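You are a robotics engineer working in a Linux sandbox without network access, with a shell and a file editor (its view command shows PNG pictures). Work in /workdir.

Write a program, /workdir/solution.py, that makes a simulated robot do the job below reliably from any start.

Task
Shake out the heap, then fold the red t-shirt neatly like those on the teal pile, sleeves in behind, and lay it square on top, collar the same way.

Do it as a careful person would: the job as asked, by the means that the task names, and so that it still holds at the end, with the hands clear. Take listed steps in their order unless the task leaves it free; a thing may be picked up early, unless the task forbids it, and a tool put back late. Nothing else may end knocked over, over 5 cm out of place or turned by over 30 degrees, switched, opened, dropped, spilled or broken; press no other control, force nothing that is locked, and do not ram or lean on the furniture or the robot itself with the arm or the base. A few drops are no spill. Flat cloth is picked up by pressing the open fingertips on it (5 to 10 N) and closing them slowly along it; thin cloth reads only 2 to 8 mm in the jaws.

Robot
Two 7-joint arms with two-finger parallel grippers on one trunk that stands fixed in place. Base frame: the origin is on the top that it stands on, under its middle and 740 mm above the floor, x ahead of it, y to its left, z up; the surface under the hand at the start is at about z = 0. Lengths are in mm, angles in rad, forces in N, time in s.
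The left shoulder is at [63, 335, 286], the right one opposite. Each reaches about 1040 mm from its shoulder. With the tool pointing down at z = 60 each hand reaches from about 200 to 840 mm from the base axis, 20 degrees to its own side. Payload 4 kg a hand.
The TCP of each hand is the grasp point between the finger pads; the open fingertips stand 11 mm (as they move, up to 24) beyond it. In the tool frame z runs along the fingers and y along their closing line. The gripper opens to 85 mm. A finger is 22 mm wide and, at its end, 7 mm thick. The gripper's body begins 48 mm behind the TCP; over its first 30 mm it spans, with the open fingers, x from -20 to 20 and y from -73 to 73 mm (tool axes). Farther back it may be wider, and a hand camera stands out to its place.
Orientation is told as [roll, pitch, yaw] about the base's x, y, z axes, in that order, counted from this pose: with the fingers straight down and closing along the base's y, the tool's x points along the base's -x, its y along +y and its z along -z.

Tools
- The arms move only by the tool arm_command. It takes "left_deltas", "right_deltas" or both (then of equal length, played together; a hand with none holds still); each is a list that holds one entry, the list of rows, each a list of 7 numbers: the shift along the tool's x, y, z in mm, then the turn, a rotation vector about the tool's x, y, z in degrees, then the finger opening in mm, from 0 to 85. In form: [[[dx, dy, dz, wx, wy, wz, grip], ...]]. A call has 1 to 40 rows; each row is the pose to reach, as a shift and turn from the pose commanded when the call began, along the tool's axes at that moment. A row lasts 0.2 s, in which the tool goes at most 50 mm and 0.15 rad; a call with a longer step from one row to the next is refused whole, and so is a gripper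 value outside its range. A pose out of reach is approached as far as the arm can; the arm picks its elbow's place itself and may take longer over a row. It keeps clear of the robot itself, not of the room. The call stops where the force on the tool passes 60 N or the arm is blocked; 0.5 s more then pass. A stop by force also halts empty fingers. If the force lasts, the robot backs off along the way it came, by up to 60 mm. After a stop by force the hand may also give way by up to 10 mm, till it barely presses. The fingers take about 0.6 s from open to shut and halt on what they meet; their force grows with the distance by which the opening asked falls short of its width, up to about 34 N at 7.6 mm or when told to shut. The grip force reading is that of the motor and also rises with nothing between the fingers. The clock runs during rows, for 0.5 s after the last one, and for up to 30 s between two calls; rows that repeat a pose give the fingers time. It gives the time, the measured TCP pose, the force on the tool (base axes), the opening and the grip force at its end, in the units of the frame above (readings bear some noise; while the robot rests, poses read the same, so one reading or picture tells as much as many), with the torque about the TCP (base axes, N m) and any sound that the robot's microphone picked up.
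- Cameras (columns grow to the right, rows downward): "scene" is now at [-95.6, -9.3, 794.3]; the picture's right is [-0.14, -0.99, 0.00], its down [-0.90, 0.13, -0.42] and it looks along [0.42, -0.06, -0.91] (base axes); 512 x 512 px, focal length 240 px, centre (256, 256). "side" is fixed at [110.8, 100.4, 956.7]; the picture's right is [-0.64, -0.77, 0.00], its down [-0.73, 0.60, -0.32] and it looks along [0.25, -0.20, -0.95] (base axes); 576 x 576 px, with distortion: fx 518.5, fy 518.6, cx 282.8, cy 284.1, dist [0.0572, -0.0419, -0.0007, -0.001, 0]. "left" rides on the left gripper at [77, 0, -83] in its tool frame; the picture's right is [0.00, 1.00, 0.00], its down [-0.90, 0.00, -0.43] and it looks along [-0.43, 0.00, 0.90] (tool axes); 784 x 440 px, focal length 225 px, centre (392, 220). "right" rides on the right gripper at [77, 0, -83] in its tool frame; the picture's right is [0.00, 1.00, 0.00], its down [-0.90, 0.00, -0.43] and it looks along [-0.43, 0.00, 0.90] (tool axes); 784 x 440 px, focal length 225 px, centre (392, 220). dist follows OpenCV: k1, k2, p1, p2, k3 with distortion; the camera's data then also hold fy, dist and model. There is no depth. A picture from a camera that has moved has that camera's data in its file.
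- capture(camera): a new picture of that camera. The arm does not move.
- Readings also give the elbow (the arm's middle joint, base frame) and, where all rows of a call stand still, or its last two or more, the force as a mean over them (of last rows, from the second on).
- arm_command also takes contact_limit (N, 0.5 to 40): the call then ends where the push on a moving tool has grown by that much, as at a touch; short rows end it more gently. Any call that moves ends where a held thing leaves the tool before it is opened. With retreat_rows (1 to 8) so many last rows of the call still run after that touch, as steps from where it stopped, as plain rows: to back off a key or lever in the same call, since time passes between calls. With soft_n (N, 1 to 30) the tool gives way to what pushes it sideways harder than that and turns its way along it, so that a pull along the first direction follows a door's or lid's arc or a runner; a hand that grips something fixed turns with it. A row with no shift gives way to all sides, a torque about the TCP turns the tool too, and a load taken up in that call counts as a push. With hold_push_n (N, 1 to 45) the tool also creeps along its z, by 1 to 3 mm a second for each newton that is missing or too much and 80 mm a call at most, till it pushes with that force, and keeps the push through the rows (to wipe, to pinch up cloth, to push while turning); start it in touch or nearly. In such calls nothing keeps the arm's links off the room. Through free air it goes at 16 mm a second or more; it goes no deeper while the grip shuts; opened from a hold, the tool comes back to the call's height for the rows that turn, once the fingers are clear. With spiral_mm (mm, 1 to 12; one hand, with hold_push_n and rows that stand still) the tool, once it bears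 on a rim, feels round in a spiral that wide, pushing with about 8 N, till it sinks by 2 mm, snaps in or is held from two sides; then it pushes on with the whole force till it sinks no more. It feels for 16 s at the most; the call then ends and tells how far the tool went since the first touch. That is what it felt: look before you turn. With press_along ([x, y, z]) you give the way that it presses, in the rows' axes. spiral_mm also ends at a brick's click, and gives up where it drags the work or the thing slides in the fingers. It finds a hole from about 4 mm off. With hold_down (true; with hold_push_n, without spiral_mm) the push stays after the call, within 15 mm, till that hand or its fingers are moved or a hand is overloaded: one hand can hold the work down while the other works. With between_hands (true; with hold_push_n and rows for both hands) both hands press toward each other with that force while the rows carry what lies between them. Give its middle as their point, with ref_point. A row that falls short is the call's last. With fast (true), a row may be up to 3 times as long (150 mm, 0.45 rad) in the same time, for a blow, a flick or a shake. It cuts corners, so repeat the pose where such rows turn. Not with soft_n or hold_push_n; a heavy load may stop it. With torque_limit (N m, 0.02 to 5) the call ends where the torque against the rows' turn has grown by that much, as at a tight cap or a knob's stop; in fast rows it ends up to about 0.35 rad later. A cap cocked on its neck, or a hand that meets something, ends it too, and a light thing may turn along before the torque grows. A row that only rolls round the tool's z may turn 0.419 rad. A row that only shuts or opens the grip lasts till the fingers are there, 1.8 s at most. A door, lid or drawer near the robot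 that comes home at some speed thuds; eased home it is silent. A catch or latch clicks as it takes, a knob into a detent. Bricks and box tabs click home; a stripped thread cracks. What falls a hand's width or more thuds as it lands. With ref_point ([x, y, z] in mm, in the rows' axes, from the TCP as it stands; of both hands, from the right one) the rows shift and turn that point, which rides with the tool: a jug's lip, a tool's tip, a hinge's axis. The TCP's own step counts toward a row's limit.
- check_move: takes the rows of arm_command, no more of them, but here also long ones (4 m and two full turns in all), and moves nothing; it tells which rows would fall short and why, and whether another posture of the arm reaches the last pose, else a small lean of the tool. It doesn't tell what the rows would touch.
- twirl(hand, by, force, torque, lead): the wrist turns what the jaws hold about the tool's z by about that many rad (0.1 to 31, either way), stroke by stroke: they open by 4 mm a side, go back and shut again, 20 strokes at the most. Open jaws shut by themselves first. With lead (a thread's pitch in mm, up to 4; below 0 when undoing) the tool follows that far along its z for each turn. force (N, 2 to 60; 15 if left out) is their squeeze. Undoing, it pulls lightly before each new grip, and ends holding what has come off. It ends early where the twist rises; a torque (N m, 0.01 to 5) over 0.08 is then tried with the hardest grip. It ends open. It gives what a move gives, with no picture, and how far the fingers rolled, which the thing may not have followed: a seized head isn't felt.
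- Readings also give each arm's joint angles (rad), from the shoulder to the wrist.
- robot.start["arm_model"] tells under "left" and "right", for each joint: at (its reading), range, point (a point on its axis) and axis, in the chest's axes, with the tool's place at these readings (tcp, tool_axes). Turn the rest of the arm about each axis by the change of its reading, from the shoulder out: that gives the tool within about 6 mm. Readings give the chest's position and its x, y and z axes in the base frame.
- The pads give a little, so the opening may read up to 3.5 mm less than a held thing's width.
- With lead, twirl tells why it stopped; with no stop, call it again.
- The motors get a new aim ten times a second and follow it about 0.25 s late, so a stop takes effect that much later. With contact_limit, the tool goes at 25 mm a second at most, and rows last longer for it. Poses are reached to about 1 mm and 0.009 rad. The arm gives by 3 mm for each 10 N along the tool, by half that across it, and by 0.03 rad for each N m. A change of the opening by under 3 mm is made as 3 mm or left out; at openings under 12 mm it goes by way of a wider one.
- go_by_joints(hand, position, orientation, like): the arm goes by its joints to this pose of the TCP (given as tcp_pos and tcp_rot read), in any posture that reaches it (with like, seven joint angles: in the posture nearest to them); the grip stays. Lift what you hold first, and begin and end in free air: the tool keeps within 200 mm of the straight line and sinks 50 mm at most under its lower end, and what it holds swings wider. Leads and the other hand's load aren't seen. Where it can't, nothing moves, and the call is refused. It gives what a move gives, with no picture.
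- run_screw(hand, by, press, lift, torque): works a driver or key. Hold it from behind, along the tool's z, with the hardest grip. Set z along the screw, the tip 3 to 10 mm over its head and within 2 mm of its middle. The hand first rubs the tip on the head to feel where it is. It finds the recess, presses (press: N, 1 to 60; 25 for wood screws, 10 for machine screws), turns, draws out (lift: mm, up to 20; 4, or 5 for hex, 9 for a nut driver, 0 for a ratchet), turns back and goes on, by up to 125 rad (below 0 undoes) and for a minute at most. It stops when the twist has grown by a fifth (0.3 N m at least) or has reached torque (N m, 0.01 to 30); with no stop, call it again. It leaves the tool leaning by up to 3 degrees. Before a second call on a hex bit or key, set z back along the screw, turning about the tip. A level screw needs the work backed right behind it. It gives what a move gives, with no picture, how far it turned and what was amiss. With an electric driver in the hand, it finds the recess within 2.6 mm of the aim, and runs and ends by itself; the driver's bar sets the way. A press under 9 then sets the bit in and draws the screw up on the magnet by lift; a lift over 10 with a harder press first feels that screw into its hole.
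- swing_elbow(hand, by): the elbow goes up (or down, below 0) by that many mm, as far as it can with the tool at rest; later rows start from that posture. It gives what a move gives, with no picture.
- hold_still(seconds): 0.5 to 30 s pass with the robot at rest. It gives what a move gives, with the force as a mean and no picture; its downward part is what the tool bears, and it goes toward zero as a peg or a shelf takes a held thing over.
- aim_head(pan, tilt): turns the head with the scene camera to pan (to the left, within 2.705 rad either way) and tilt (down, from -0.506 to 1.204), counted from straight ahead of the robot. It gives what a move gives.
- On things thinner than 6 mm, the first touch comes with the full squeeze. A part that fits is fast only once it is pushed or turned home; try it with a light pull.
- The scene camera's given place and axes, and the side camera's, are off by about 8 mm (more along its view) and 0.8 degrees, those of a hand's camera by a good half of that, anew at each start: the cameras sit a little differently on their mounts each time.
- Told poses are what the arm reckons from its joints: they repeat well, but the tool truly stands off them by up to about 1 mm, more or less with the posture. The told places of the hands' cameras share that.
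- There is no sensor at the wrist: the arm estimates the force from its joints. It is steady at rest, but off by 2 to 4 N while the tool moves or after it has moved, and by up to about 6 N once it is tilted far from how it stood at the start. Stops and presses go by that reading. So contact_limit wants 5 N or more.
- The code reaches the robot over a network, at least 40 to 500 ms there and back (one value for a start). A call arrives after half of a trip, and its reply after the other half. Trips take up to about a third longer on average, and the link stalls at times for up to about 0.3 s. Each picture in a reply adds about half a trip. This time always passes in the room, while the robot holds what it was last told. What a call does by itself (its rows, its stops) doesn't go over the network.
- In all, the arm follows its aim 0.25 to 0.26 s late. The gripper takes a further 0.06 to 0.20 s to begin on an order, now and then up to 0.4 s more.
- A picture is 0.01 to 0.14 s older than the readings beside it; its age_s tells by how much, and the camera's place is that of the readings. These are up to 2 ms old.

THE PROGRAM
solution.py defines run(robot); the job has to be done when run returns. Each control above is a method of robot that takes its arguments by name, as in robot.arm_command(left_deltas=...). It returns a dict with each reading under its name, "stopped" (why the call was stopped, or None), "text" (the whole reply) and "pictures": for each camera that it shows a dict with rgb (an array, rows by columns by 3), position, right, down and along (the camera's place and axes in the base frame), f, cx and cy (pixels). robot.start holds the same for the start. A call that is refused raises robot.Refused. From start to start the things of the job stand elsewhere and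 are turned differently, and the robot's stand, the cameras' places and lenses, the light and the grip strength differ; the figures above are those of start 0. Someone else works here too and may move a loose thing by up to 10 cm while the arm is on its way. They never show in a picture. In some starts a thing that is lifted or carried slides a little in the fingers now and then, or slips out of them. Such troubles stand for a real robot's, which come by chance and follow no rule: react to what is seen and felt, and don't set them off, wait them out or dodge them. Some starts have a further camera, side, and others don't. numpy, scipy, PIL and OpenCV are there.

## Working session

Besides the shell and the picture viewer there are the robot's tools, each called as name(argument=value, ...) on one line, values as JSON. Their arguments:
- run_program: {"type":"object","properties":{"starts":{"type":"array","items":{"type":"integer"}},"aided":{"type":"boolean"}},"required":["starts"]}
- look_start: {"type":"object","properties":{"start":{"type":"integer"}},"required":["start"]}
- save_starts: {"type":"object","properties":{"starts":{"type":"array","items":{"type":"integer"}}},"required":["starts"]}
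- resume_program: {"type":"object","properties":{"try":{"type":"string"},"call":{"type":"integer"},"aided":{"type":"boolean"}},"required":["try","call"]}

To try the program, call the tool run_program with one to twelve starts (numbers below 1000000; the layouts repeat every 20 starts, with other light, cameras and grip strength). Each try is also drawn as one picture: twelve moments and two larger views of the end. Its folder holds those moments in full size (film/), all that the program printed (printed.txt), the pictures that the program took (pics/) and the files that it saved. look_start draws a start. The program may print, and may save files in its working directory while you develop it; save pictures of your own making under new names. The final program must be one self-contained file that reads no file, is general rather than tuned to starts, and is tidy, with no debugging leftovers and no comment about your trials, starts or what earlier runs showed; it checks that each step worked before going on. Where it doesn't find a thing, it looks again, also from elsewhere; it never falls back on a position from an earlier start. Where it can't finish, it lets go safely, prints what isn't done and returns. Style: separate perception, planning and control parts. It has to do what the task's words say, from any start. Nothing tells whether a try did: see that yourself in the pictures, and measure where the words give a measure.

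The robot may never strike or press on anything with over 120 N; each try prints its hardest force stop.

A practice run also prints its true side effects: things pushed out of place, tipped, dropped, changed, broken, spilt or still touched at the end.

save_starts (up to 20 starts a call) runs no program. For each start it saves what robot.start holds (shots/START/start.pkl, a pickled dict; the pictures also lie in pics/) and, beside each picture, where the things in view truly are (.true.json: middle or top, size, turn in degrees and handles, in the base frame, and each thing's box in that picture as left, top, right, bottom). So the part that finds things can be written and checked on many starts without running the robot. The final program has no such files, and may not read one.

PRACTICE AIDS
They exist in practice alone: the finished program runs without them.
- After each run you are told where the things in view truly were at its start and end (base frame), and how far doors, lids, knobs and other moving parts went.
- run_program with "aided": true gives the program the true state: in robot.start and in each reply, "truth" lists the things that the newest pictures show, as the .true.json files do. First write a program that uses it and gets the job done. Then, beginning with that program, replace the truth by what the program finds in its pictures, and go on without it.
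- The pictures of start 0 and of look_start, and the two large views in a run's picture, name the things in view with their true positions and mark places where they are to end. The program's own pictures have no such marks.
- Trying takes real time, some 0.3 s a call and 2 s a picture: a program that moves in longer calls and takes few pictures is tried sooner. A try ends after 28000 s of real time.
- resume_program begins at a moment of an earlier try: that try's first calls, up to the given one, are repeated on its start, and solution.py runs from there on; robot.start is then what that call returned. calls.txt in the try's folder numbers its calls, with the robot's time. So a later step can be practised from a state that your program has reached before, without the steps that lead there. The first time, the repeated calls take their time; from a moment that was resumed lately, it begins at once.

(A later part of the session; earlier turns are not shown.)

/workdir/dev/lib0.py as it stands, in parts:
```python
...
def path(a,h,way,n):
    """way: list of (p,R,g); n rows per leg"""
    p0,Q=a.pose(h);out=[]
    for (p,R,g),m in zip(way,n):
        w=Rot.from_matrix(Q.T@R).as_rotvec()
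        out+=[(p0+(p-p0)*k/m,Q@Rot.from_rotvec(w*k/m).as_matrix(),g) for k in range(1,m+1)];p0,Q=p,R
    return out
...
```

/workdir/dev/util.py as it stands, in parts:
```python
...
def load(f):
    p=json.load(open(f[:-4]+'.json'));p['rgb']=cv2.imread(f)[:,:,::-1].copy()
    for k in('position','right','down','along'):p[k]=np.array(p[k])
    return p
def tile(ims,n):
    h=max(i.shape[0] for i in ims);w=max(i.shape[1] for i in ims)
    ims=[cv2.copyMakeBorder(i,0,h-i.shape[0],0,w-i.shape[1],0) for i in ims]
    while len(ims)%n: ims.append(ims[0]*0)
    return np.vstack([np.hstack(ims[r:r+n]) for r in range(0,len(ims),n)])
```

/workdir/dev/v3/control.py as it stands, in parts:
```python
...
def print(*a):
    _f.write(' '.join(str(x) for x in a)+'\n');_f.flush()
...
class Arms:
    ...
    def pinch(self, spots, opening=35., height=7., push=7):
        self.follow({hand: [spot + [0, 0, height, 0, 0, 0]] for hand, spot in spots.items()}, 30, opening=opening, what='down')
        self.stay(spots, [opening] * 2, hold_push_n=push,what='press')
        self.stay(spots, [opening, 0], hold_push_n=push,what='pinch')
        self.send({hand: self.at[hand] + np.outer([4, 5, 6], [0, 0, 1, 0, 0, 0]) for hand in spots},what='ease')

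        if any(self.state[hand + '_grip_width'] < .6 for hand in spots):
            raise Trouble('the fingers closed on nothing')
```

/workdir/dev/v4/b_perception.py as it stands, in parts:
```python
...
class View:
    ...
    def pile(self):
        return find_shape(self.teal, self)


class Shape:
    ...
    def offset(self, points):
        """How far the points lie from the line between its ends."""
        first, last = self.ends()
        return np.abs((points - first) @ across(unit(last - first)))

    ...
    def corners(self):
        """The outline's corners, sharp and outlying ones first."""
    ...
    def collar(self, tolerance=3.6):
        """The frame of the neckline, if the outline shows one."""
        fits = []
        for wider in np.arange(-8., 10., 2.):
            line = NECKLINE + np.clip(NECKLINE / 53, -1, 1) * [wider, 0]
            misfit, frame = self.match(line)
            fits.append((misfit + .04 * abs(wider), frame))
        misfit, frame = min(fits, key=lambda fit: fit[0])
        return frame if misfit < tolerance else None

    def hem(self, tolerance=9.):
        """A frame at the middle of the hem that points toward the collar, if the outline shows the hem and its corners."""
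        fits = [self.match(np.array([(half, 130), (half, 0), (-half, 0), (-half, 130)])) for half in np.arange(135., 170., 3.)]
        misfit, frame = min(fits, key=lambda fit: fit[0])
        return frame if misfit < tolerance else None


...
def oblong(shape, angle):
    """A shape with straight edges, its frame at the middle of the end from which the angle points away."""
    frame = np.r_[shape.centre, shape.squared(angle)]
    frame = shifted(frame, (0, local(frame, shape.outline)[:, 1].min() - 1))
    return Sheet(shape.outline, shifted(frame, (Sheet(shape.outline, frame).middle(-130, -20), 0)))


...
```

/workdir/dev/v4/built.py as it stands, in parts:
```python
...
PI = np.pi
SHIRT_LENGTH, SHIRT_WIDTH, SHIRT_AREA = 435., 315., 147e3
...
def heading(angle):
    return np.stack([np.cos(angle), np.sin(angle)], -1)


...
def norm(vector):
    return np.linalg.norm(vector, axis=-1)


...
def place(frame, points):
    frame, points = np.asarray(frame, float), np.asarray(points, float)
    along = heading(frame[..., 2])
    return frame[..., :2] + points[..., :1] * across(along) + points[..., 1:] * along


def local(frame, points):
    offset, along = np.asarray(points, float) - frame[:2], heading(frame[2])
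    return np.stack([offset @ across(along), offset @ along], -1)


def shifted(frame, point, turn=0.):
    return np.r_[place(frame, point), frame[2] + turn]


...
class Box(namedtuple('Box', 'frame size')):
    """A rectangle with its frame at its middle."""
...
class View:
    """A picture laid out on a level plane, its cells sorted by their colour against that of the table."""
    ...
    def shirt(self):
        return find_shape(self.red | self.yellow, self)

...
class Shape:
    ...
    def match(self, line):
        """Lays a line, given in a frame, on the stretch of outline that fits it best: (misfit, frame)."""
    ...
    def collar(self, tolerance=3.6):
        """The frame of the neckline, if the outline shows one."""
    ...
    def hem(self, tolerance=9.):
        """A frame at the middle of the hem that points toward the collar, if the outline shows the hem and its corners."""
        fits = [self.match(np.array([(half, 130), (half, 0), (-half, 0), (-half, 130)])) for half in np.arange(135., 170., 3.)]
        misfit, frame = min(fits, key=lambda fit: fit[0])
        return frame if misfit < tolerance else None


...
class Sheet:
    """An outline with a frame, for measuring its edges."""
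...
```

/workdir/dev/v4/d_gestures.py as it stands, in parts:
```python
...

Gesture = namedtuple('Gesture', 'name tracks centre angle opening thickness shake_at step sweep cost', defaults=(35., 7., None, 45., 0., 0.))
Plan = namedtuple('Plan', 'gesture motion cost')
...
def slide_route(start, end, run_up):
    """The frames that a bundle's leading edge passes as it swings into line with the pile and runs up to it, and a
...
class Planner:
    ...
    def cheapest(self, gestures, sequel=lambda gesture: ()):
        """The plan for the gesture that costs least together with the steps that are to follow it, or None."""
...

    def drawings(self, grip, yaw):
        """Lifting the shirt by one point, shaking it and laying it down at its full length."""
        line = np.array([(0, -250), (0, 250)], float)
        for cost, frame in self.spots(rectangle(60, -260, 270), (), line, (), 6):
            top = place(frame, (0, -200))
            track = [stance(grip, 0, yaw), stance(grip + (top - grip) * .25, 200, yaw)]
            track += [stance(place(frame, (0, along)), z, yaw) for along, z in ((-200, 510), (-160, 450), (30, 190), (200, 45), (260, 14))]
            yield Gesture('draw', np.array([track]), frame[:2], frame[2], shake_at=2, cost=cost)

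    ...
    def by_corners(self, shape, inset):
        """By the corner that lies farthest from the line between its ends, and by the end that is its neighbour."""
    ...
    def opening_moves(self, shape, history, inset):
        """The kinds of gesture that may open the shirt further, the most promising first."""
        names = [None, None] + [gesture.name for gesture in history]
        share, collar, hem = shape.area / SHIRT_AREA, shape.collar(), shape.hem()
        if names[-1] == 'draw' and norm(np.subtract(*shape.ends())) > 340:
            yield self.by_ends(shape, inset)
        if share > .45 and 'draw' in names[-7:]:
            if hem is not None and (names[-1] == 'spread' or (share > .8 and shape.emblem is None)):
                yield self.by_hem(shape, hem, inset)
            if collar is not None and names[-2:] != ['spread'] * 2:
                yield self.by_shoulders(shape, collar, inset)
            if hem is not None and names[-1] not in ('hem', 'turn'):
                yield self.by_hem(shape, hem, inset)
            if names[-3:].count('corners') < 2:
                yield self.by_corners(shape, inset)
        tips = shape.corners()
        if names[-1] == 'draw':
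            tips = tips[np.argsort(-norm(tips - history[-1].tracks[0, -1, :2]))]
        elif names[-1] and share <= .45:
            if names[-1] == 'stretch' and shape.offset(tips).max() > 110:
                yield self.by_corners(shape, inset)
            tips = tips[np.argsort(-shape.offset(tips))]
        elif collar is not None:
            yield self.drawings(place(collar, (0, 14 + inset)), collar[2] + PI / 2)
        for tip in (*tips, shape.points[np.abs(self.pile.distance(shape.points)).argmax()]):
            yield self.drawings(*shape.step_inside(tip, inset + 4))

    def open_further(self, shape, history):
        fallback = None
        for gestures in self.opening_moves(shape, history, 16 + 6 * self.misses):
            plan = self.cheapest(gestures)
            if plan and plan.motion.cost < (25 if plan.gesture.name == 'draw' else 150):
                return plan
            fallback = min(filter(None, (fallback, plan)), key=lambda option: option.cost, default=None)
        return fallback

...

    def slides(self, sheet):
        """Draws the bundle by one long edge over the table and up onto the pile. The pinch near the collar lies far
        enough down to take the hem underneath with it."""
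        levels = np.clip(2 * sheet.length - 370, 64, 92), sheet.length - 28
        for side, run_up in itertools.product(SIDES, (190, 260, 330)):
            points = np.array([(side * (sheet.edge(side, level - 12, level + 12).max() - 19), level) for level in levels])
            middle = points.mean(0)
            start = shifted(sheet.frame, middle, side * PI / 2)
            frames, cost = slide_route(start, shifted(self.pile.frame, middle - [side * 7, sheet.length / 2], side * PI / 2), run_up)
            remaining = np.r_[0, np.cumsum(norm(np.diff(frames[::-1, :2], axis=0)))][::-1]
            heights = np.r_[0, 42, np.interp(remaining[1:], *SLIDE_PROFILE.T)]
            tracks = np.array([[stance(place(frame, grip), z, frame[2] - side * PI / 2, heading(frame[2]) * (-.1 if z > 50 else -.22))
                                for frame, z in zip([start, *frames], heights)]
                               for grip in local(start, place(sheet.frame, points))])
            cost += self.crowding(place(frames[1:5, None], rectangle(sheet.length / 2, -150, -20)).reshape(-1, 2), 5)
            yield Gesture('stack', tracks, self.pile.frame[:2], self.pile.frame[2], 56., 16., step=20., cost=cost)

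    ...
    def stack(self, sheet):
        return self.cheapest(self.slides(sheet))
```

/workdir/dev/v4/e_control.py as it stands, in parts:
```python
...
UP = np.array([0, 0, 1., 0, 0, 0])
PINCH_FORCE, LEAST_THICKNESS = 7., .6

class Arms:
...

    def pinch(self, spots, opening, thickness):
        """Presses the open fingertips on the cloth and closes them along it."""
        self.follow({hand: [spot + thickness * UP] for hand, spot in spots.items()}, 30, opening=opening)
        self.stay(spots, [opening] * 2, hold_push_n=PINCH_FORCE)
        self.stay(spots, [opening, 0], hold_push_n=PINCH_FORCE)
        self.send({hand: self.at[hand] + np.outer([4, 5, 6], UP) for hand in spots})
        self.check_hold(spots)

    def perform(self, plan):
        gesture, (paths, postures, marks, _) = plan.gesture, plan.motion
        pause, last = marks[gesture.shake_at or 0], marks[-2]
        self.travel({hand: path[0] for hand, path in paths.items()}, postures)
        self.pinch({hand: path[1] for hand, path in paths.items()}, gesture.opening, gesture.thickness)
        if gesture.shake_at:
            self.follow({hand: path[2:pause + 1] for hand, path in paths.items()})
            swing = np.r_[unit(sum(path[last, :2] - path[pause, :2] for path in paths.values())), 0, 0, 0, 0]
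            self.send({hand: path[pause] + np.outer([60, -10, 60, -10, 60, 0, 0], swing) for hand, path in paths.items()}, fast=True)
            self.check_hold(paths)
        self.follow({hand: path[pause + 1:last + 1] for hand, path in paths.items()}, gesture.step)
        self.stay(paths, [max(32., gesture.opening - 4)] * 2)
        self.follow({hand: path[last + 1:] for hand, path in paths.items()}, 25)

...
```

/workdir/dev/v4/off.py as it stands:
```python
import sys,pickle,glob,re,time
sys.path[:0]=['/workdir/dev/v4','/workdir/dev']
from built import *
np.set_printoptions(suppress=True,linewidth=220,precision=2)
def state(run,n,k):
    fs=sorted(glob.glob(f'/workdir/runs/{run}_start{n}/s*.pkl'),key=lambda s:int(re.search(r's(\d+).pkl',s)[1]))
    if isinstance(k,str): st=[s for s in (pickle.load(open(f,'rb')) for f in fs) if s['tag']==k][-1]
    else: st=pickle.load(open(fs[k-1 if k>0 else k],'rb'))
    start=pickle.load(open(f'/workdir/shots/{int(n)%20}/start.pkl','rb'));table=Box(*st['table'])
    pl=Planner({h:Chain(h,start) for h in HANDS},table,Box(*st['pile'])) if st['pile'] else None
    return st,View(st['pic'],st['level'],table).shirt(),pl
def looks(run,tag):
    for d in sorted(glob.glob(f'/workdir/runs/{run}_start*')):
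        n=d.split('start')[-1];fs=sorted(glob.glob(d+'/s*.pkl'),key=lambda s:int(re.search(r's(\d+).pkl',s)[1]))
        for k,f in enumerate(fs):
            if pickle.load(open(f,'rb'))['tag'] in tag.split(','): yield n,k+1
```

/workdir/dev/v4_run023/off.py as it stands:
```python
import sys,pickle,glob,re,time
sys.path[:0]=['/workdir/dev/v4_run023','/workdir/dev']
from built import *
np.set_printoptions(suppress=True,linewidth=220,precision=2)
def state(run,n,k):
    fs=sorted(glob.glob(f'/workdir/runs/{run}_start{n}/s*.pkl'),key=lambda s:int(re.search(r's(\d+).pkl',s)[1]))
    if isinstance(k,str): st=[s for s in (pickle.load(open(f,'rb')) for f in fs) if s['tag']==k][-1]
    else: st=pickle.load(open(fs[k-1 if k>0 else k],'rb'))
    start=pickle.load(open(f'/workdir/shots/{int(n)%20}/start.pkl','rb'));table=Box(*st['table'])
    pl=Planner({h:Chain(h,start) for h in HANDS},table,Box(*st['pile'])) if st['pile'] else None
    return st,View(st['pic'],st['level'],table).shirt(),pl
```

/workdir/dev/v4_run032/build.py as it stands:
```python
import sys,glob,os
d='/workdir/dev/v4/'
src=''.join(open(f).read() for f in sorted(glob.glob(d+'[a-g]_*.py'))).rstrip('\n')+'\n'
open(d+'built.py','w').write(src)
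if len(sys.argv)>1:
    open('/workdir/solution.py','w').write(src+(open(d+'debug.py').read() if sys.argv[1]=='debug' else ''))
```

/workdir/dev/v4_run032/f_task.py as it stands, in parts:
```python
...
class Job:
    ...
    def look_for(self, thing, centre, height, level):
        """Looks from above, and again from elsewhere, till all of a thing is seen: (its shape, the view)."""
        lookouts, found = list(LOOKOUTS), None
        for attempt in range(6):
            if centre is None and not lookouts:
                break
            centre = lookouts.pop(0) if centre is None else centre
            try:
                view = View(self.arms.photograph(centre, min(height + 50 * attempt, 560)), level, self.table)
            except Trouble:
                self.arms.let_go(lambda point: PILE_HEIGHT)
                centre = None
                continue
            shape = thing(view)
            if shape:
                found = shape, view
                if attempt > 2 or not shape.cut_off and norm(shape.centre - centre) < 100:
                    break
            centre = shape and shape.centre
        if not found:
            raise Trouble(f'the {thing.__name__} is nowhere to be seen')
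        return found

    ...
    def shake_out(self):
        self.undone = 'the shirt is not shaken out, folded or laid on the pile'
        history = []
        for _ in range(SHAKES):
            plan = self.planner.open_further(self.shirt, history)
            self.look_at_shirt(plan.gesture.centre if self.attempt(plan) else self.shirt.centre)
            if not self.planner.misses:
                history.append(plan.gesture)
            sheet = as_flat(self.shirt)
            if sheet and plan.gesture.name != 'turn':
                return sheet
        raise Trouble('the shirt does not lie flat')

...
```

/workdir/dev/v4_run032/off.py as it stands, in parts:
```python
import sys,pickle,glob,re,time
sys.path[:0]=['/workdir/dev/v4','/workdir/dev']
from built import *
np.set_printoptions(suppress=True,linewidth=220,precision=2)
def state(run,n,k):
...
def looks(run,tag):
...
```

View /workdir/tmp/o.jpg

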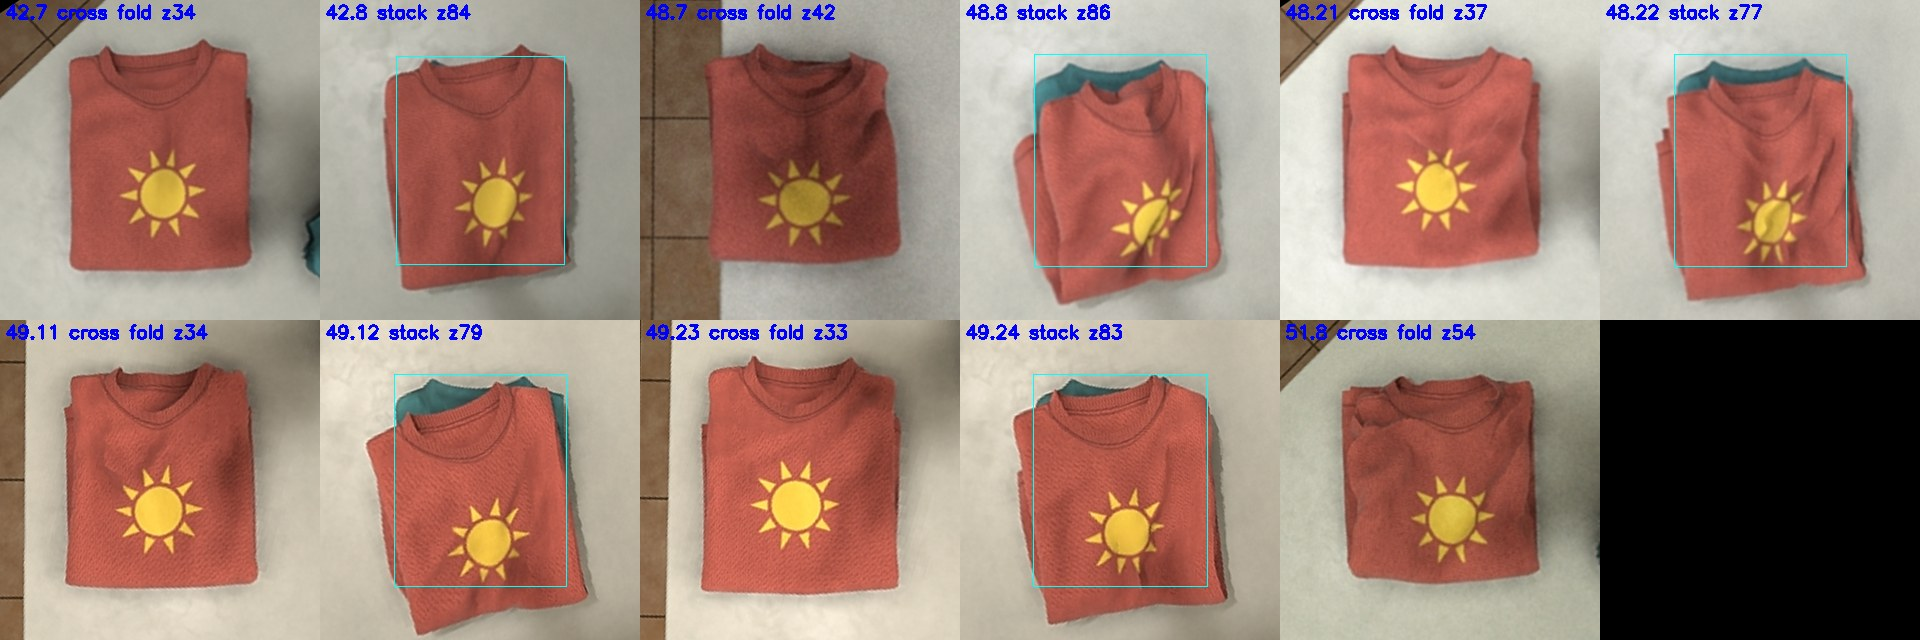

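```bash
cd /workdir/dev/v4; cat t_g.py; python3 t_g.py 040 | cut -c1-260
```

```text
import glob,re,sys,json,numpy as np
for run in sys.argv[1:]:
  for d in sorted(glob.glob(f'/workdir/runs/{run}_start*')):
    out=[];T=None
    for l in open(d+'/log.txt'):
        if l.startswith('LOOK'): out.append('%s%s%s'%(re.search(r'area 0?([\d.]+)',l)[1],'c' if 'collar None' not in l else '','h' if 'hem 1' in l else ''))
        if l.startswith('   truth'): T=json.loads(l[9:])
        if l.startswith('GESTURE'):
            name=l.split()[1]
            if name in('second','cross','stack'): out.pop();continue
            if name=='first': out.append('FOLD\n      ');continue
            G=np.array(eval(re.search(r'grips (\[\[.*\]\])',l)[1]));P=np.array(T['own_corners']+[T['neck']])[:,:2]
            lab=['+'.join(n for n,p in zip(['H1','H2','S1','S2','N'],P) if np.linalg.norm(p-g)<55) or '-' for g in G]
            out.append('%s(%s)'%(name,','.join(lab)))
    print(d[-11:],' '.join(out))
40_start120 .18 draw(S1) .36 stretch(S1,H1) .60c spread(-,-) .84ch FOLD
       .26
040_start41 .19 draw(S1) .35 stretch(H1,S1) .58c spread(-,-) .87ch turn(H2,H1) .97ch spread(-,-) .86ch FOLD
       .26c
040_start42 .18 draw(S1) .30 stretch(H1,S1) .57c spread(S1,-) .83ch FOLD
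       .26c
040_start43 .18 draw(S1) .37c stretch(H1+S2,S1) .69h turn(H1,H2) .88h turn(H2,H1) .94ch spread(-,-) .87ch FOLD
       .27
040_start44 .19 draw(S1) .37c stretch(S1,H1) .58c spread(-,-) .90ch FOLD
       .26
040_start47 .18 draw(S1) .31 stretch(S1,H1) .66c spread(-,-) .90ch FOLD
       .28
040_start48 .19 draw(S1) .38 stretch(H1,S1) .57c spread(-,-) .84ch FOLD
       .25 draw(N) .26 draw(H1+H2) .38c stretch(N,H2) .53 corners(N,H2) .55 corners(N,H2) .56 draw(H2) .36c stretch(S2,H2) .54 corners(H2,S1) .65c spread(-,-) .80h hem(H1,H2) .89ch FOLD
       .26
040_start49 .18 draw(S1) .40 stretch(S1,H1) .51c spread(H2,-) .65 corners(H1,-) .94ch spread(-,-) .86ch turn(H2,H1) .93ch spread(-,S2) .86ch FOLD
       .26c draw(H1+H2+N) .33 draw(H2+S1+S2) .29h draw(H1+H2) .37 stretch(H2,S2) .60c spread(-,-) .88ch turn(H2,H1) .88ch spread(-,S2) .87h hem(H1,H2) .94ch FOLD
       .28c
040_start51 .19 draw(S2) .34 stretch(S2,H2+S1) .63h turn(H2,H1) .89ch spread(-,-) .87ch FOLD
       .25 draw(H2) .28 stretch(N,H1+H2) .55 corners(H2,-) .60 draw(H2) .43 stretch(-,S2) .45 corners(S2,S1) .71c draw(N) .33 stretch(-,H1+H2) .44 corners(-,N) .64 corners(-,N) .66h hem(-,-) .68h draw(-) .39
040_start53 .18 draw(S1) .38 stretch(S1,H1) .58c spread(-,-) .85ch FOLD
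       .25
040_start57 .18 draw(S1) .35 stretch(S1,H1) .59c spread(-,-) .85ch FOLD
       .27c
040_start59 .18 draw(S1) .37 stretch(H1,S1) .64c spread(-,-) .85ch turn(H2,H1) .93ch spread(-,-) .83ch FOLD
       .77h draw(H2) .33 stretch(N,H2) .54 corners(S2,H1) .96ch FOLD
       .76ch
```

```bash
cd /workdir/dev/v4; cat > t_m.py <<'EOF'
import sys;sys.path.insert(0,'/workdir/dev')
from util import *
run=sys.argv[1];ims=[]
for spec in sys.argv[2:]:
    n,r=spec.split(':');a,b=map(int,r.split('-'))
    for k in range(a,b+1):
        im=cv2.imread(f'/workdir/runs/{run}_start{n}/s{k}.png')
        if im is None: continue
        cv2.putText(im,f'{n}.{k}',(5,40),0,1.3,(0,0,0),3);ims.append(cv2.resize(im,(270,270),interpolation=cv2.INTER_AREA))
cv2.imwrite('/workdir/tmp/o.jpg',tile(ims,7),[cv2.IMWRITE_JPEG_QUALITY,85])
EOF
rm -f /workdir/tmp/o.jpg; python3 t_m.py 040 48:8-18 51:8-20 59:7-10
```

```text
(no output)
```

View /workdir/tmp/o.jpg

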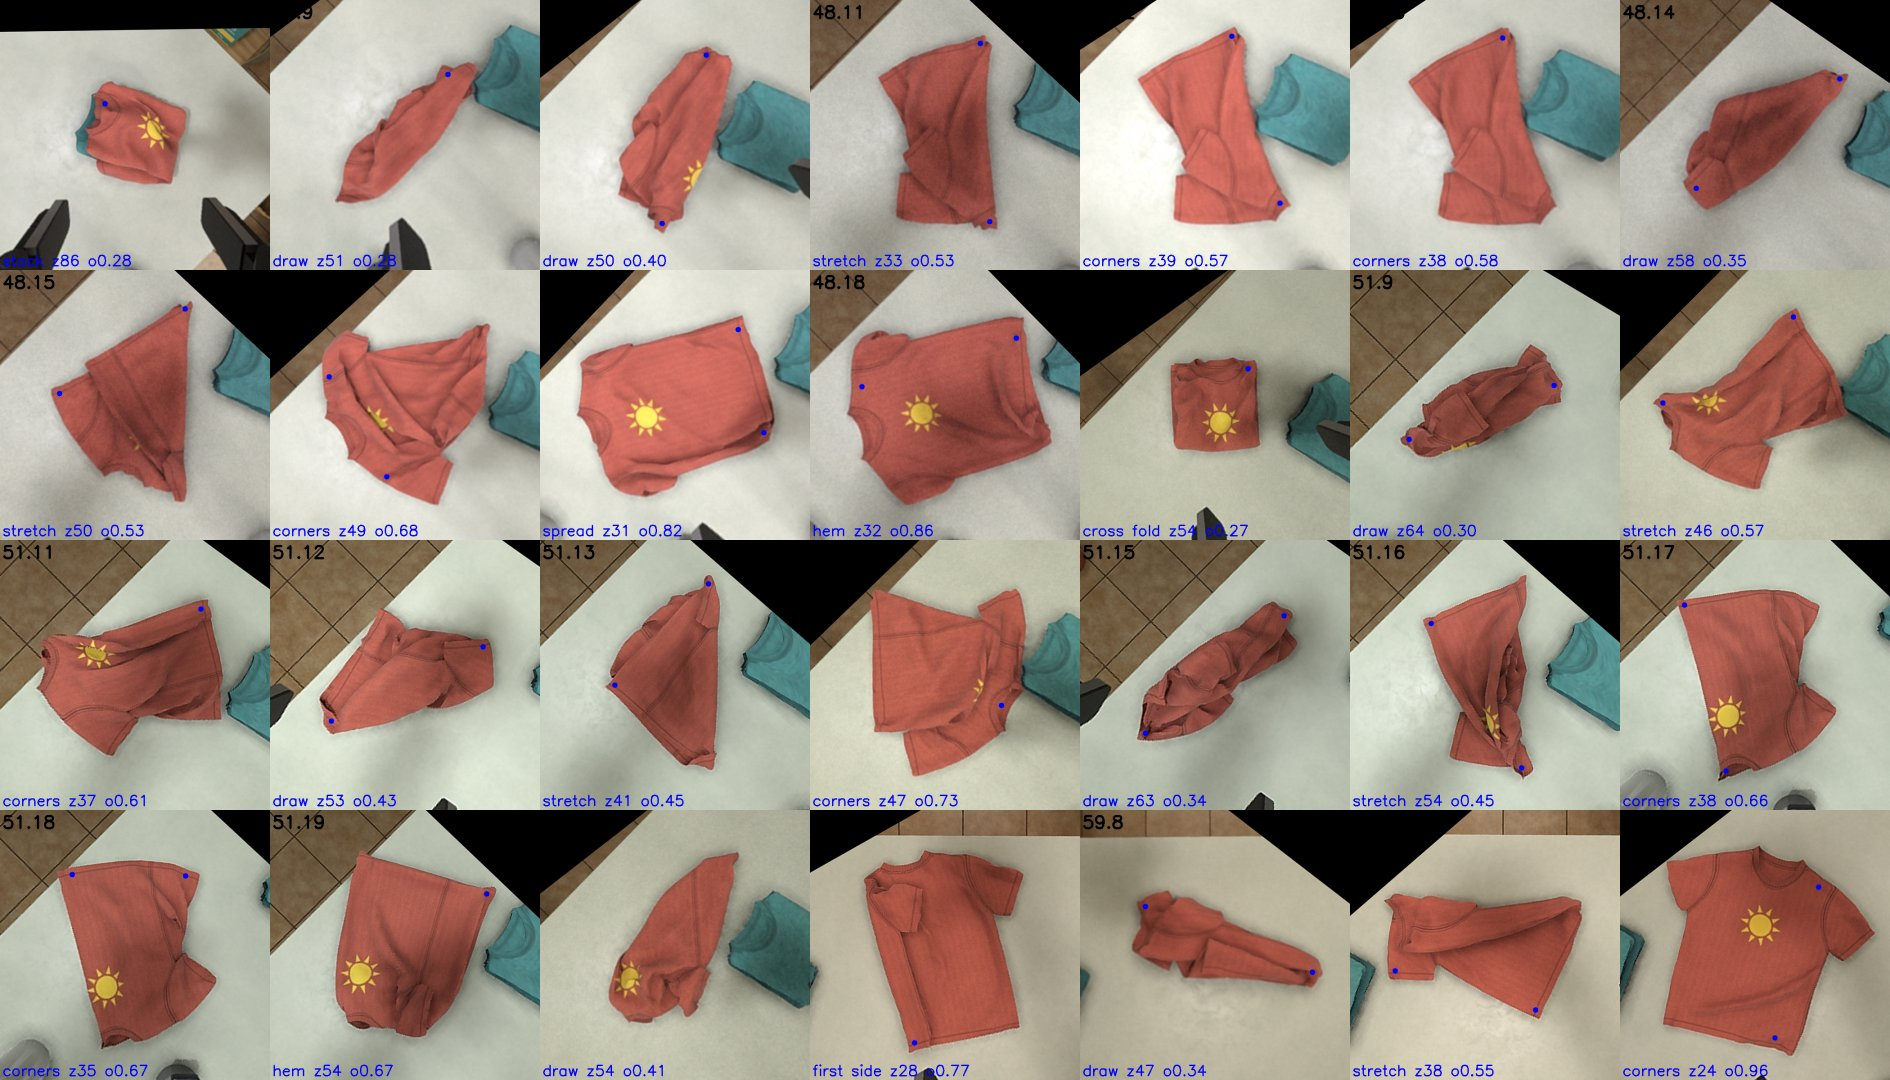

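```bash
cd /workdir/dev/v4; cat > t_sl0.py <<'EOF'
from off import *
import os
for run,n,k in [('040','59',10),('040','43',5),('040','41',5)]:
    st,sh,pl=state(run,n,k);c=sh.collar();S=Sheet(sh.outline,c)
    print(local(c,np.array(st['truth']['own_corners'])[:,:2]).round())
    R=S.rim;m=(R[:,0]>120)&(R[:,1]<260);print(R[m][::6].round().astype(int).tolist())
# cache shapes
out=[]
for d in sorted(glob.glob('/workdir/runs/0*_start*')):
    fs=sorted(glob.glob(d+'/s*.pkl'),key=lambda s:int(re.search(r's(\d+).pkl',s)[1]))
    for k,f in enumerate(fs):
        st=pickle.load(open(f,'rb'))
        if not isinstance(st,dict) or 'tag' not in st or not st.get('truth') or not st.get('table'): continue
        if st['tag'] in('second side','cross fold','stack'): continue
        try: sh=View(st['pic'],st['level'],Box(*st['table'])).shirt()
        except Exception as e: continue
        if sh: out.append((d.split('/')[-1],k+1,st['tag'],sh,st['truth']))
print(len(out),set(o[0][:3] for o in out))
for o in out: o[3].mask=np.packbits(o[3].mask)
pickle.dump(out,open('/workdir/tmp/shapes.pkl','wb'))
EOF
time python3 t_sl0.py
```

```text
[[-128.  437.]
 [ 161.  424.]
 [ 243.  106.]
 [-222.   98.]]
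[[157, 259], [158, 247], [159, 235], [159, 223], [160, 211], [162, 199], [162, 187], [165, 176], [177, 179], [188, 183], [200, 183], [208, 175], [214, 165], [221, 155], [227, 144], [233, 134], [238, 123], [245, 113], [241, 104], [232, 97], [223, 89], [214, 81], [204, 74], [195, 67], [185, 60], [174, 54], [164, 49], [153, 43], [142, 39], [131, 35]]
[[-169.  376.]
 [ 132.  424.]
 [ 223.   85.]
 [-246.   98.]]
[[159, 259], [159, 247], [159, 235], [158, 223], [159, 211], [160, 199], [160, 187], [166, 178], [178, 177], [190, 175], [201, 173], [205, 162], [210, 151], [214, 140], [219, 128], [223, 117], [227, 106], [232, 95], [228, 86], [216, 84], [204, 83], [192, 83], [182, 78], [173, 70], [164, 63], [154, 56], [144, 50], [133, 45], [122, 39]]
[[-144.  416.]
 [ 139.  415.]
 [ 233.   92.]
 [-213.   87.]]
[[156, 259], [156, 247], [156, 235], [156, 223], [157, 211], [158, 199], [157, 187], [160, 176], [172, 176], [183, 179], [195, 181], [204, 174], [208, 163], [213, 152], [218, 141], [222, 130], [228, 120], [233, 109], [240, 99], [235, 89], [224, 84], [213, 80], [202, 75], [191, 70], [180, 67], [168, 65], [158, 58], [149, 51], [140, 43], [129, 38]]Traceback (most recent call last):
  File "/workdir/dev/v4/t_sl0.py", line 10, in <module>
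    fs=sorted(glob.glob(d+'/s*.pkl'),key=lambda s:int(re.search(r's(\d+).pkl',s)[1]))
  File "/workdir/dev/v4/t_sl0.py", line 10, in <lambda>
    fs=sorted(glob.glob(d+'/s*.pkl'),key=lambda s:int(re.search(r's(\d+).pkl',s)[1]))
                                                      ~~~~~~~~~~~~~~~~~~~~~~~~~~^^^
TypeError: 'NoneType' object is not subscriptable

real	0m1.356s
user	0m1.733s
sys	0m0.164s
```

```bash
cd /workdir/dev/v4; sed -i "s#glob.glob('/workdir/runs/0\*_start\*')#glob.glob('/workdir/runs/0[2-4]*_start*')#; s#glob.glob(d+'/s\*.pkl')#glob.glob(d+'/s[0-9]*.pkl')#" t_sl0.py; time python3 t_sl0.py | tail -1
cat > t_sl1.py <<'EOF'
from off import *
import sys
A=pickle.load(open('/workdir/tmp/shapes.pkl','rb'))
def sleeve(sh,up,low,halves,flare):
    fits=[]
    for h in halves:
        for a,b,fa,fb in ((up,low,0,flare),(low,up,flare,0)):
            m,f=sh.match(np.array([(h+fa,a),(h,0),(-h,0),(-h-fb,b)],float));fits.append((m,f,h if a==up else -h))
    return min(fits,key=lambda x:x[0])
for up,low,flare in [(70,30,4),(100,30,4),(50,30,4),(70,40,6),(40,40,0)]:
    R=[]
    for run,k,tag,sh,T in A:
        if not .4<sh.area/SHIRT_AREA<.8 or tag.startswith('first'): continue
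        m,f,h=sleeve(sh,up,low,(40,44,48),flare)
        S=np.array(T['own_corners'])[2:,:2];d=norm(S-f[:2]).min()
        R.append((m,d<65,sh.collar() is None and sh.hem() is None))
    R=np.array(R);print(up,low,flare,len(R),int(R[:,2].sum()))
    for t in (1.5,2,2.5,3,3.5,4,5,6,9): m=R[:,0]<t;m2=m&(R[:,2]>0);print('  <%.1f: %d/%d  (no collar or hem %d/%d)'%(t,R[m,1].sum(),m.sum(),R[m2,1].sum(),m2.sum()),end='')
    print()
EOF
time python3 t_sl1.py
```

```text
380 {'032', '023', '039', '040', '038'}
70 30 4 87 32
  <1.5: 12/12  (no collar or hem 3/3)  <2.0: 23/23  (no collar or hem 7/7)  <2.5: 30/30  (no collar or hem 10/10)  <3.0: 37/38  (no collar or hem 12/13)  <3.5: 39/42  (no collar or hem 13/14)  <4.0: 41/44  (no collar or hem 14/15)  <5.0: 45/50  (no collar or hem 17/19)  <6.0: 51/58  (no collar or hem 21/23)  <9.0: 55/86  (no collar or hem 21/31)
100 30 4 87 32
  <1.5: 10/10  (no collar or hem 3/3)  <2.0: 22/22  (no collar or hem 7/7)  <2.5: 28/28  (no collar or hem 10/10)  <3.0: 36/37  (no collar or hem 12/13)  <3.5: 39/42  (no collar or hem 13/14)  <4.0: 41/44  (no collar or hem 14/15)  <5.0: 42/46  (no collar or hem 15/17)  <6.0: 47/56  (no collar or hem 18/21)  <9.0: 51/84  (no collar or hem 21/29)
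50 30 4 87 32
  <1.5: 13/13  (no collar or hem 3/3)  <2.0: 25/25  (no collar or hem 7/7)  <2.5: 34/34  (no collar or hem 12/12)  <3.0: 39/41  (no collar or hem 14/15)  <3.5: 42/45  (no collar or hem 15/16)  <4.0: 44/47  (no collar or hem 16/17)  <5.0: 47/52  (no collar or hem 17/19)  <6.0: 60/66  (no collar or hem 23/26)  <9.0: 69/87  (no collar or hem 27/32)
70 40 6 87 32
  <1.5: 8/8  (no collar or hem 0/0)  <2.0: 14/14  (no collar or hem 3/3)  <2.5: 22/22  (no collar or hem 6/6)  <3.0: 27/27  (no collar or hem 7/7)  <3.5: 33/33  (no collar or hem 10/10)  <4.0: 35/38  (no collar or hem 10/11)  <5.0: 41/44  (no collar or hem 13/14)  <6.0: 43/47  (no collar or hem 15/17)  <9.0: 60/78  (no collar or hem 21/29)
40 40 0 87 32
  <1.5: 0/0  (no collar or hem 0/0)  <2.0: 3/3  (no collar or hem 0/0)  <2.5: 15/15  (no collar or hem 1/1)  <3.0: 24/24  (no collar or hem 6/6)  <3.5: 34/34  (no collar or hem 10/10)  <4.0: 35/35  (no collar or hem 11/11)  <5.0: 43/44  (no collar or hem 13/13)  <6.0: 51/54  (no collar or hem 16/17)  <9.0: 69/84  (no collar or hem 24/31)
real	1m1.672s
user	0m57.076s
sys	0m6.850s

real	0m21.968s
user	0m42.701s
sys	0m0.444s
```

```bash
cd /workdir/dev; cp -r v4 v4_run040; cd v4; python3 - <<'EOF'
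def sub(f,a,b):
    s=open(f).read();assert s.count(a)==1,(f,a,s.count(a));open(f,'w').write(s.replace(a,b))
sub('b_perception.py','''        misfit, frame = min(fits, key=lambda fit: fit[0])
        return frame if misfit < tolerance else None

    def hem(self, tolerance=9.):
        """A frame at the middle of the hem that points toward the collar, if the outline shows the hem and its corners."""
        fits = [self.match(np.array([(half, 130), (half, 0), (-half, 0), (-half, 130)])) for half in np.arange(135., 170., 3.)]
        misfit, frame = min(fits, key=lambda fit: fit[0])
        return frame if misfit < tolerance else None
''','''        return best_fit(fits, tolerance)

    def hem(self):
        """A frame at the middle of the hem that points toward the collar, if the outline shows the hem and its corners."""
        lines = [[(half, 130), (half, 0), (-half, 0), (-half, 130)] for half in np.arange(135., 170., 3.)]
        return best_fit([self.match(np.array(line)) for line in lines], 9.)

    def cuff(self):
        """A frame at the middle of a cuff that points up its sleeve, if the outline shows one."""
        lines = [np.array([(half, 50), (half, 0), (-half, 0), (-half - 4, 30)]) for half in (40., 44., 48.)]
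        return best_fit([self.match(form) for line in lines for form in (line, line[::-1] * [-1, 1])], 6.)


def best_fit(fits, tolerance):
    misfit, frame = min(fits, key=lambda fit: fit[0])
    return frame if misfit < tolerance else None
''')
sub('d_gestures.py','''            if names[-3:].count('corners') < 2:
                yield self.by_corners(shape, inset)
        tips = shape.corners()
        if names[-1] == 'draw':
            tips = tips[np.argsort(-norm(tips - history[-1].tracks[0, -1, :2]))]
        elif names[-1] and share <= .45:
            if names[-1] == 'stretch' and shape.offset(tips).max() > 110:
                yield self.by_corners(shape, inset)
            tips = tips[np.argsort(-shape.offset(tips))]
        elif collar is not None:
            yield self.drawings(place(collar, (0, 14 + inset)), collar[2] + PI / 2)
''','''        if share > .4 and cuff is not None:
            yield self.drawings(place(cuff, (0, inset + 4)), cuff[2])
        if names[-1] in ('stretch', 'spread') and shape.offset(tips).max() > 110:
            yield self.by_corners(shape, inset)
        if names[-1] == 'draw':
            tips = tips[np.argsort(-norm(tips - history[-1].tracks[0, -1, :2]))]
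        elif names[-1]:
            tips = tips[np.argsort(-shape.offset(tips))]
        elif collar is not None:
            yield self.drawings(place(collar, (0, 14 + inset)), collar[2] + PI / 2)
''')
sub('d_gestures.py',"share, collar, hem = shape.area / SHIRT_AREA, shape.collar(), shape.hem()","share, collar, hem, cuff, tips = shape.area / SHIRT_AREA, shape.collar(), shape.hem(), shape.cuff(), shape.corners()")
sub('d_gestures.py','''    def slides(self, sheet):
        """Draws the bundle by one long edge over the table and up onto the pile. The pinch near the collar lies far
        enough down to take the hem underneath with it."""
''','''    def slides(self, sheet, tilt=0.):
        """Draws the bundle by one long edge over the table and up onto the pile. The pinch near the collar lies far
        enough down to take the hem underneath with it. Hands that tilt along the edge on their way shift and turn the
        bundle, and the aim allows for that."""
''')
sub('d_gestures.py','''            frames, cost = slide_route(start, shifted(self.pile.frame, middle - [side * 7, sheet.length / 2], side * PI / 2), run_up)
''','''            aim = middle - [side * 7, sheet.length / 2 + 12 * tilt]
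            frames, cost = slide_route(start, shifted(self.pile.frame, aim, side * (PI / 2 - .02 - .11 * tilt)), run_up)
''')
sub('d_gestures.py',"56., 16., step=20., cost=cost)","56., 16., 9.5, step=20., cost=cost)")
sub('d_gestures.py',"""Gesture = namedtuple('Gesture', 'name tracks centre angle opening thickness shake_at step sweep cost', defaults=(35., 7., None, 45., 0., 0.))""",
"""Gesture = namedtuple('Gesture', 'name tracks centre angle opening thickness push shake_at step sweep cost',
                     defaults=(35., 7., 7., None, 45., 0., 0.))""")
sub('d_gestures.py','''        return self.cheapest(self.slides(sheet))
''','''        """The slide whose aim best allows for the tilt that its own motion gives the hands."""
        plans, tilt = [], 0.
        for _ in range(3):
            plan = self.cheapest(self.slides(sheet, tilt))
            if plan is None:
                break
            assumed, tilt = tilt, sum(path[plan.motion.marks[-2], 4:] @ heading(plan.gesture.angle) - path[1, 4:] @ heading(sheet.angle)
                                      for path in plan.motion.paths.values())
            plans.append((abs(tilt - assumed), plan))
        return best_fit(plans, np.inf) if plans else None
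''')
sub('e_control.py',"PINCH_FORCE, LEAST_THICKNESS = 7., .6","LEAST_THICKNESS = .6")
sub('e_control.py',"def pinch(self, spots, opening, thickness):","def pinch(self, spots, opening, thickness, push):")
s=open('e_control.py').read().replace('hold_push_n=PINCH_FORCE','hold_push_n=push').replace('gesture.opening, gesture.thickness)','gesture.opening, gesture.thickness, gesture.push)');open('e_control.py','w').write(s)
sub('f_task.py',"if sheet and plan.gesture.name != 'turn':","if sheet and plan.gesture.name in ('spread', 'hem'):")
sub('f_task.py',"centre = shape and shape.centre","centre = shape.centre if shape else None")
EOF
python3 build.py; cat > t_s5.py <<'EOF'
from off import *
for run in ['040']:
 for n,k in looks(run,'stack'):
    s0,h0,_=state(run,n,k-1);s1,h1,pl=state(run,n,k);B=oblong(h0,s0['angle']);t=time.time()
    old=pl.slides;T=[]
    pl.slides=lambda s,tilt=0.:(T.append(round(tilt,2)),old(s,tilt))[1]
    p=pl.stack(B)
    tilt=sum(path[p.motion.marks[-2], 4:] @ heading(p.gesture.angle) - path[1, 4:] @ heading(B.angle) for path in p.motion.paths.values())
    print(run,n,k,''.join(h[0] for h in p.motion.paths),np.array(T),'own %.2f cost %.0f'%(tilt,p.cost),'%.1fs'%(time.time()-t))
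EOF
python3 t_s5.py; cat > t_o.py <<'EOF'
from off import *
for run,n,ks in [('040','48',range(8,18)),('040','51',range(8,20)),('040','59',range(7,10)),('040','49',[3,4,12,13,14,15,16])]:
    for k in ks:
        st,sh,pl=state(run,n,k);tag=st['tag']
        H=[] if tag in('stack','cross fold','first side') else [Gesture('draw',np.zeros((1,1,6)),0,0),Gesture(tag,np.zeros((1,1,6)),0,0)]
        p=pl.open_further(sh,H);T=st['truth'];P=np.array(T['own_corners']+[T['neck']])[:,:2]
        print(n,k,tag,'%.2f'%(sh.area/SHIRT_AREA),'->',p.gesture.name,['+'.join(a for a,q in zip(['H1','H2','S1','S2','N'],P) if norm(q-g)<65) or '-' for g in p.gesture.tracks[:,0,:2]],'%.0f'%p.motion.cost)
EOF
python3 t_o.py
```

```text
040 120 8 rl [0.   0.15 0.15] own 0.15 cost 18 1.1s
040 41 11 rl [0.   0.47 0.1 ] own 0.47 cost 44 1.6s
040 42 8 rl [0.   0.65 0.48] own 0.34 cost 43 0.6s
040 43 10 rl [0.   0.16 0.15] own 0.15 cost 25 1.6s
040 44 8 rl [0.   0.08 0.07] own 0.07 cost 16 1.1s
040 47 8 rl [0.   0.15 0.14] own 0.14 cost 18 1.6s
040 48 8 lr [0.   0.42 0.5 ] own 0.50 cost 65 1.4s
040 48 22 rl [0.   0.47 0.29] own 0.30 cost 56 1.3s
040 49 12 rl [0.   0.95 0.79] own 0.80 cost 61 2.7s
040 49 24 rl [0.   1.05 0.89] own 0.93 cost 66 2.5s
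040 53 8 rl [0.   0.35 0.34] own 0.34 cost 20 1.4s
040 57 8 rl [ 0.   -0.23 -0.23] own -0.23 cost 20 2.3s
48 8 stack 0.25 -> draw ['N'] 3
48 9 draw 0.26 -> draw ['H1+H2'] 4
48 10 draw 0.38 -> stretch ['N', 'H2'] 6
48 11 stretch 0.53 -> draw ['S2'] 2
48 12 corners 0.55 -> draw ['S1+S2'] 2
48 13 corners 0.56 -> draw ['S1+S2'] 2
48 14 draw 0.36 -> stretch ['S2+N', 'H2'] 6
48 15 stretch 0.54 -> draw ['S1'] 2
48 16 corners 0.65 -> spread ['-', '-'] 8
48 17 spread 0.80 -> hem ['H1', 'H2'] 6
51 8 cross fold 0.25 -> draw ['H2'] 3
51 9 draw 0.28 -> stretch ['N', 'H1+H2'] 3
51 10 stretch 0.55 -> draw ['S2'] 3
51 11 corners 0.60 -> draw ['H2'] 3
51 12 draw 0.43 -> stretch ['-', 'S1+S2'] 5
51 13 stretch 0.45 -> draw ['H2'] 3
51 14 corners 0.71 -> draw ['S2'] 3
51 15 draw 0.33 -> stretch ['N', 'H1+H2'] 7
51 16 stretch 0.44 -> draw ['S1'] 3
51 17 corners 0.64 -> draw ['S1+S2'] 3
51 18 corners 0.66 -> hem ['-', '-'] 5
51 19 hem 0.68 -> draw ['-'] 1
59 7 first side 0.77 -> draw ['S2'] 2
59 8 draw 0.33 -> stretch ['N', 'H2'] 1
59 9 stretch 0.54 -> draw ['S2'] 1
49 3 stretch 0.51 -> spread ['H2', '-'] 7
49 4 spread 0.65 -> draw ['S2'] 1
49 12 stack 0.26 -> draw ['H1+H2+S1+S2+N'] 1
49 13 draw! 0.33 -> draw ['H1+H2+S1+S2'] 1
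49 14 draw 0.29 -> draw ['H1+H2'] 1
49 15 draw 0.37 -> stretch ['H2', 'S2'] 5
49 16 stretch 0.60 -> spread ['-', '-'] 4
```

```bash
cd /workdir/dev/v4; python3 - <<'EOF'
import re
def sub(f,a,b):
    s=open(f).read();assert s.count(a)==1,(f,a,s.count(a));open(f,'w').write(s.replace(a,b))
s=open('d_gestures.py').read();i=s.index('        plans, tilt = [], 0.')
s=s[:i]+'''        fits = []
        for allowed in np.arange(-.3, 1.1, .15):
            plan = self.cheapest(self.slides(sheet, allowed))
            if plan:
                tilt = sum(path[plan.motion.marks[-2], 4:] @ heading(plan.gesture.angle) - path[1, 4:] @ heading(sheet.angle)
                           for path in plan.motion.paths.values())
                fits.append((abs(tilt - allowed) + plan.cost / 200, plan))
        return best_fit(fits, np.inf)


'''
open('d_gestures.py','w').write(s)
sub('b_perception.py','misfit, frame = min(fits, key=lambda fit: fit[0])\n    return frame if misfit < tolerance else None','misfit, best = min(fits, key=lambda fit: fit[0], default=(np.inf, None))\n    return best if misfit < tolerance else None')
sub('d_gestures.py',"def drawings(self, grip, yaw):","def drawings(self, grip, yaw, name='draw'):")
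sub('d_gestures.py',"yield Gesture('draw', np.array","yield Gesture(name, np.array")
sub('d_gestures.py',"""        if names[-1] == 'draw' and norm(""","""        drawn = [name in ('draw', 'sleeve') for name in names]
        if drawn[-1] and norm(""")
sub('d_gestures.py',"'draw' in names[-7:]","any(drawn[-7:])")
sub('d_gestures.py',"""cuff is not None:
            yield self.drawings(place(cuff, (0, inset + 4)), cuff[2])""","""cuff is not None and 'sleeve' not in names[-2:]:
            yield self.drawings(place(cuff, (0, inset + 4)), cuff[2], 'sleeve')""")
sub('d_gestures.py',"        if names[-1] == 'draw':\n","        if drawn[-1]:\n")
sub('d_gestures.py',"(25 if plan.gesture.name == 'draw' else 150)","(25 if len(plan.motion.paths) == 1 else 150)")
EOF
python3 build.py; python3 t_s5.py | sed 's/\[.*\]//'; sed -n '/def opening_moves/,/return fallback/p' d_gestures.py; (python3 mock.py 8 & python3 mock.py 1; wait)
```

```text
040 120 8 rl  own 0.15 cost 18 2.8s
040 41 11 rl  own 0.10 cost 38 5.3s
040 42 8 rl  own 0.34 cost 43 2.8s
040 43 10 rl  own 0.15 cost 25 5.5s
040 44 8 rl  own 0.07 cost 15 4.0s
040 47 8 rl  own 0.14 cost 18 4.1s
040 48 8 lr  own 0.50 cost 65 3.4s
040 48 22 rl  own 0.30 cost 56 2.7s
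040 49 12 rl  own 0.79 cost 60 9.0s
040 49 24 rl  own 0.93 cost 66 7.7s
040 53 8 rl  own 0.34 cost 20 4.1s
040 57 8 rl  own -0.22 cost 20 5.1s
    def opening_moves(self, shape, history, inset):
        """The kinds of gesture that may open the shirt further, the most promising first."""
        names = [None, None] + [gesture.name for gesture in history]
        share, collar, hem, cuff, tips = shape.area / SHIRT_AREA, shape.collar(), shape.hem(), shape.cuff(), shape.corners()
        drawn = [name in ('draw', 'sleeve') for name in names]
        if drawn[-1] and norm(np.subtract(*shape.ends())) > 340:
            yield self.by_ends(shape, inset)
        if share > .45 and any(drawn[-7:]):
            if hem is not None and (names[-1] == 'spread' or (share > .8 and shape.emblem is None)):
                yield self.by_hem(shape, hem, inset)
            if collar is not None and names[-2:] != ['spread'] * 2:
                yield self.by_shoulders(shape, collar, inset)
            if hem is not None and names[-1] not in ('hem', 'turn'):
                yield self.by_hem(shape, hem, inset)
        if share > .4 and cuff is not None and 'sleeve' not in names[-2:]:
            yield self.drawings(place(cuff, (0, inset + 4)), cuff[2], 'sleeve')
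        if names[-1] in ('stretch', 'spread') and shape.offset(tips).max() > 110:
            yield self.by_corners(shape, inset)
        if drawn[-1]:
            tips = tips[np.argsort(-norm(tips - history[-1].tracks[0, -1, :2]))]
        elif names[-1]:
            tips = tips[np.argsort(-shape.offset(tips))]
        elif collar is not None:
            yield self.drawings(place(collar, (0, 14 + inset)), collar[2] + PI / 2)
        for tip in (*tips, shape.points[np.abs(self.pile.distance(shape.points)).argmax()]):
            yield self.drawings(*shape.step_inside(tip, inset + 4))

    def open_further(self, shape, history):
        fallback = None
        for gestures in self.opening_moves(shape, history, 16 + 6 * self.misses):
            plan = self.cheapest(gestures)
            if plan and plan.motion.cost < (25 if len(plan.motion.paths) == 1 else 150):
                return plan
            fallback = min(filter(None, (fallback, plan)), key=lambda option: option.cost, default=None)
        return fallback
START 1 [321. -72.   0.] [1188.  750.] [ 399.49 -386.94   -3.49]
draw         cpu  2.6 cost     1 motion     1 hands l          centre [480.  25.] angle  -90 rows 57 joints 1
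stretch      cpu  2.3 cost     4 motion     1 hands lr         centre [445. 100.] angle -180 rows 53 joints 2
corners      cpu  3.3 cost    24 motion    20 hands lr         centre [420.   5.] angle  -90 rows 66 joints 2
spread       cpu  3.3 cost     9 motion     7 hands lr         centre [420. -15.] angle  -90 rows 61 joints 3
first side   cpu 11.5 cost    19 motion    15 hands lr         centre [468.  53.] angle  -60 rows 50 joints 2
second side  cpu  0.4 cost     0 motion     0 hands lr         centre [445.  39.] angle  -60 rows 26 joints 2
cross fold   cpu  0.5 cost    16 motion    16 hands lr         centre [471. -74.] angle  120 rows 41 joints 3
stack        cpu  3.8 cost    23 motion    20 hands rl         centre [ 297. -350.] angle  160 rows 51 joints 2
The red t-shirt lies folded on the pile.
START 8 [ 270.3  -110.31    0.79] [1194.  846.] [ 506.34 -219.93   -2.02]
draw         cpu  2.3 cost     4 motion     3 hands r          centre [424. -62.] angle  150 rows 59 joints 2
stretch      cpu  1.1 cost     8 motion     6 hands rl         centre [400.  15.] angle   90 rows 53 joints 2
corners      cpu  1.5 cost    34 motion     4 hands rl         centre [406. -24.] angle -165 rows 63 joints 2
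spread       cpu  1.3 cost    13 motion     5 hands rl         centre [387.  -8.] angle -150 rows 61 joints 2
first side   cpu 15.9 cost    36 motion    16 hands lr         centre [370. 150.] angle  -45 rows 59 joints 2
second side  cpu  0.3 cost     2 motion     2 hands lr         centre [389. 168.] angle  -45 rows 27 joints 2
cross fold   cpu  0.4 cost    40 motion    39 hands lr         centre [491. 112.] angle  135 rows 42 joints 3
stack        cpu  5.3 cost    73 motion    42 hands lr         centre [ 458. -318.] angle -116 rows 75 joints 2
The red t-shirt lies folded on the pile.
```

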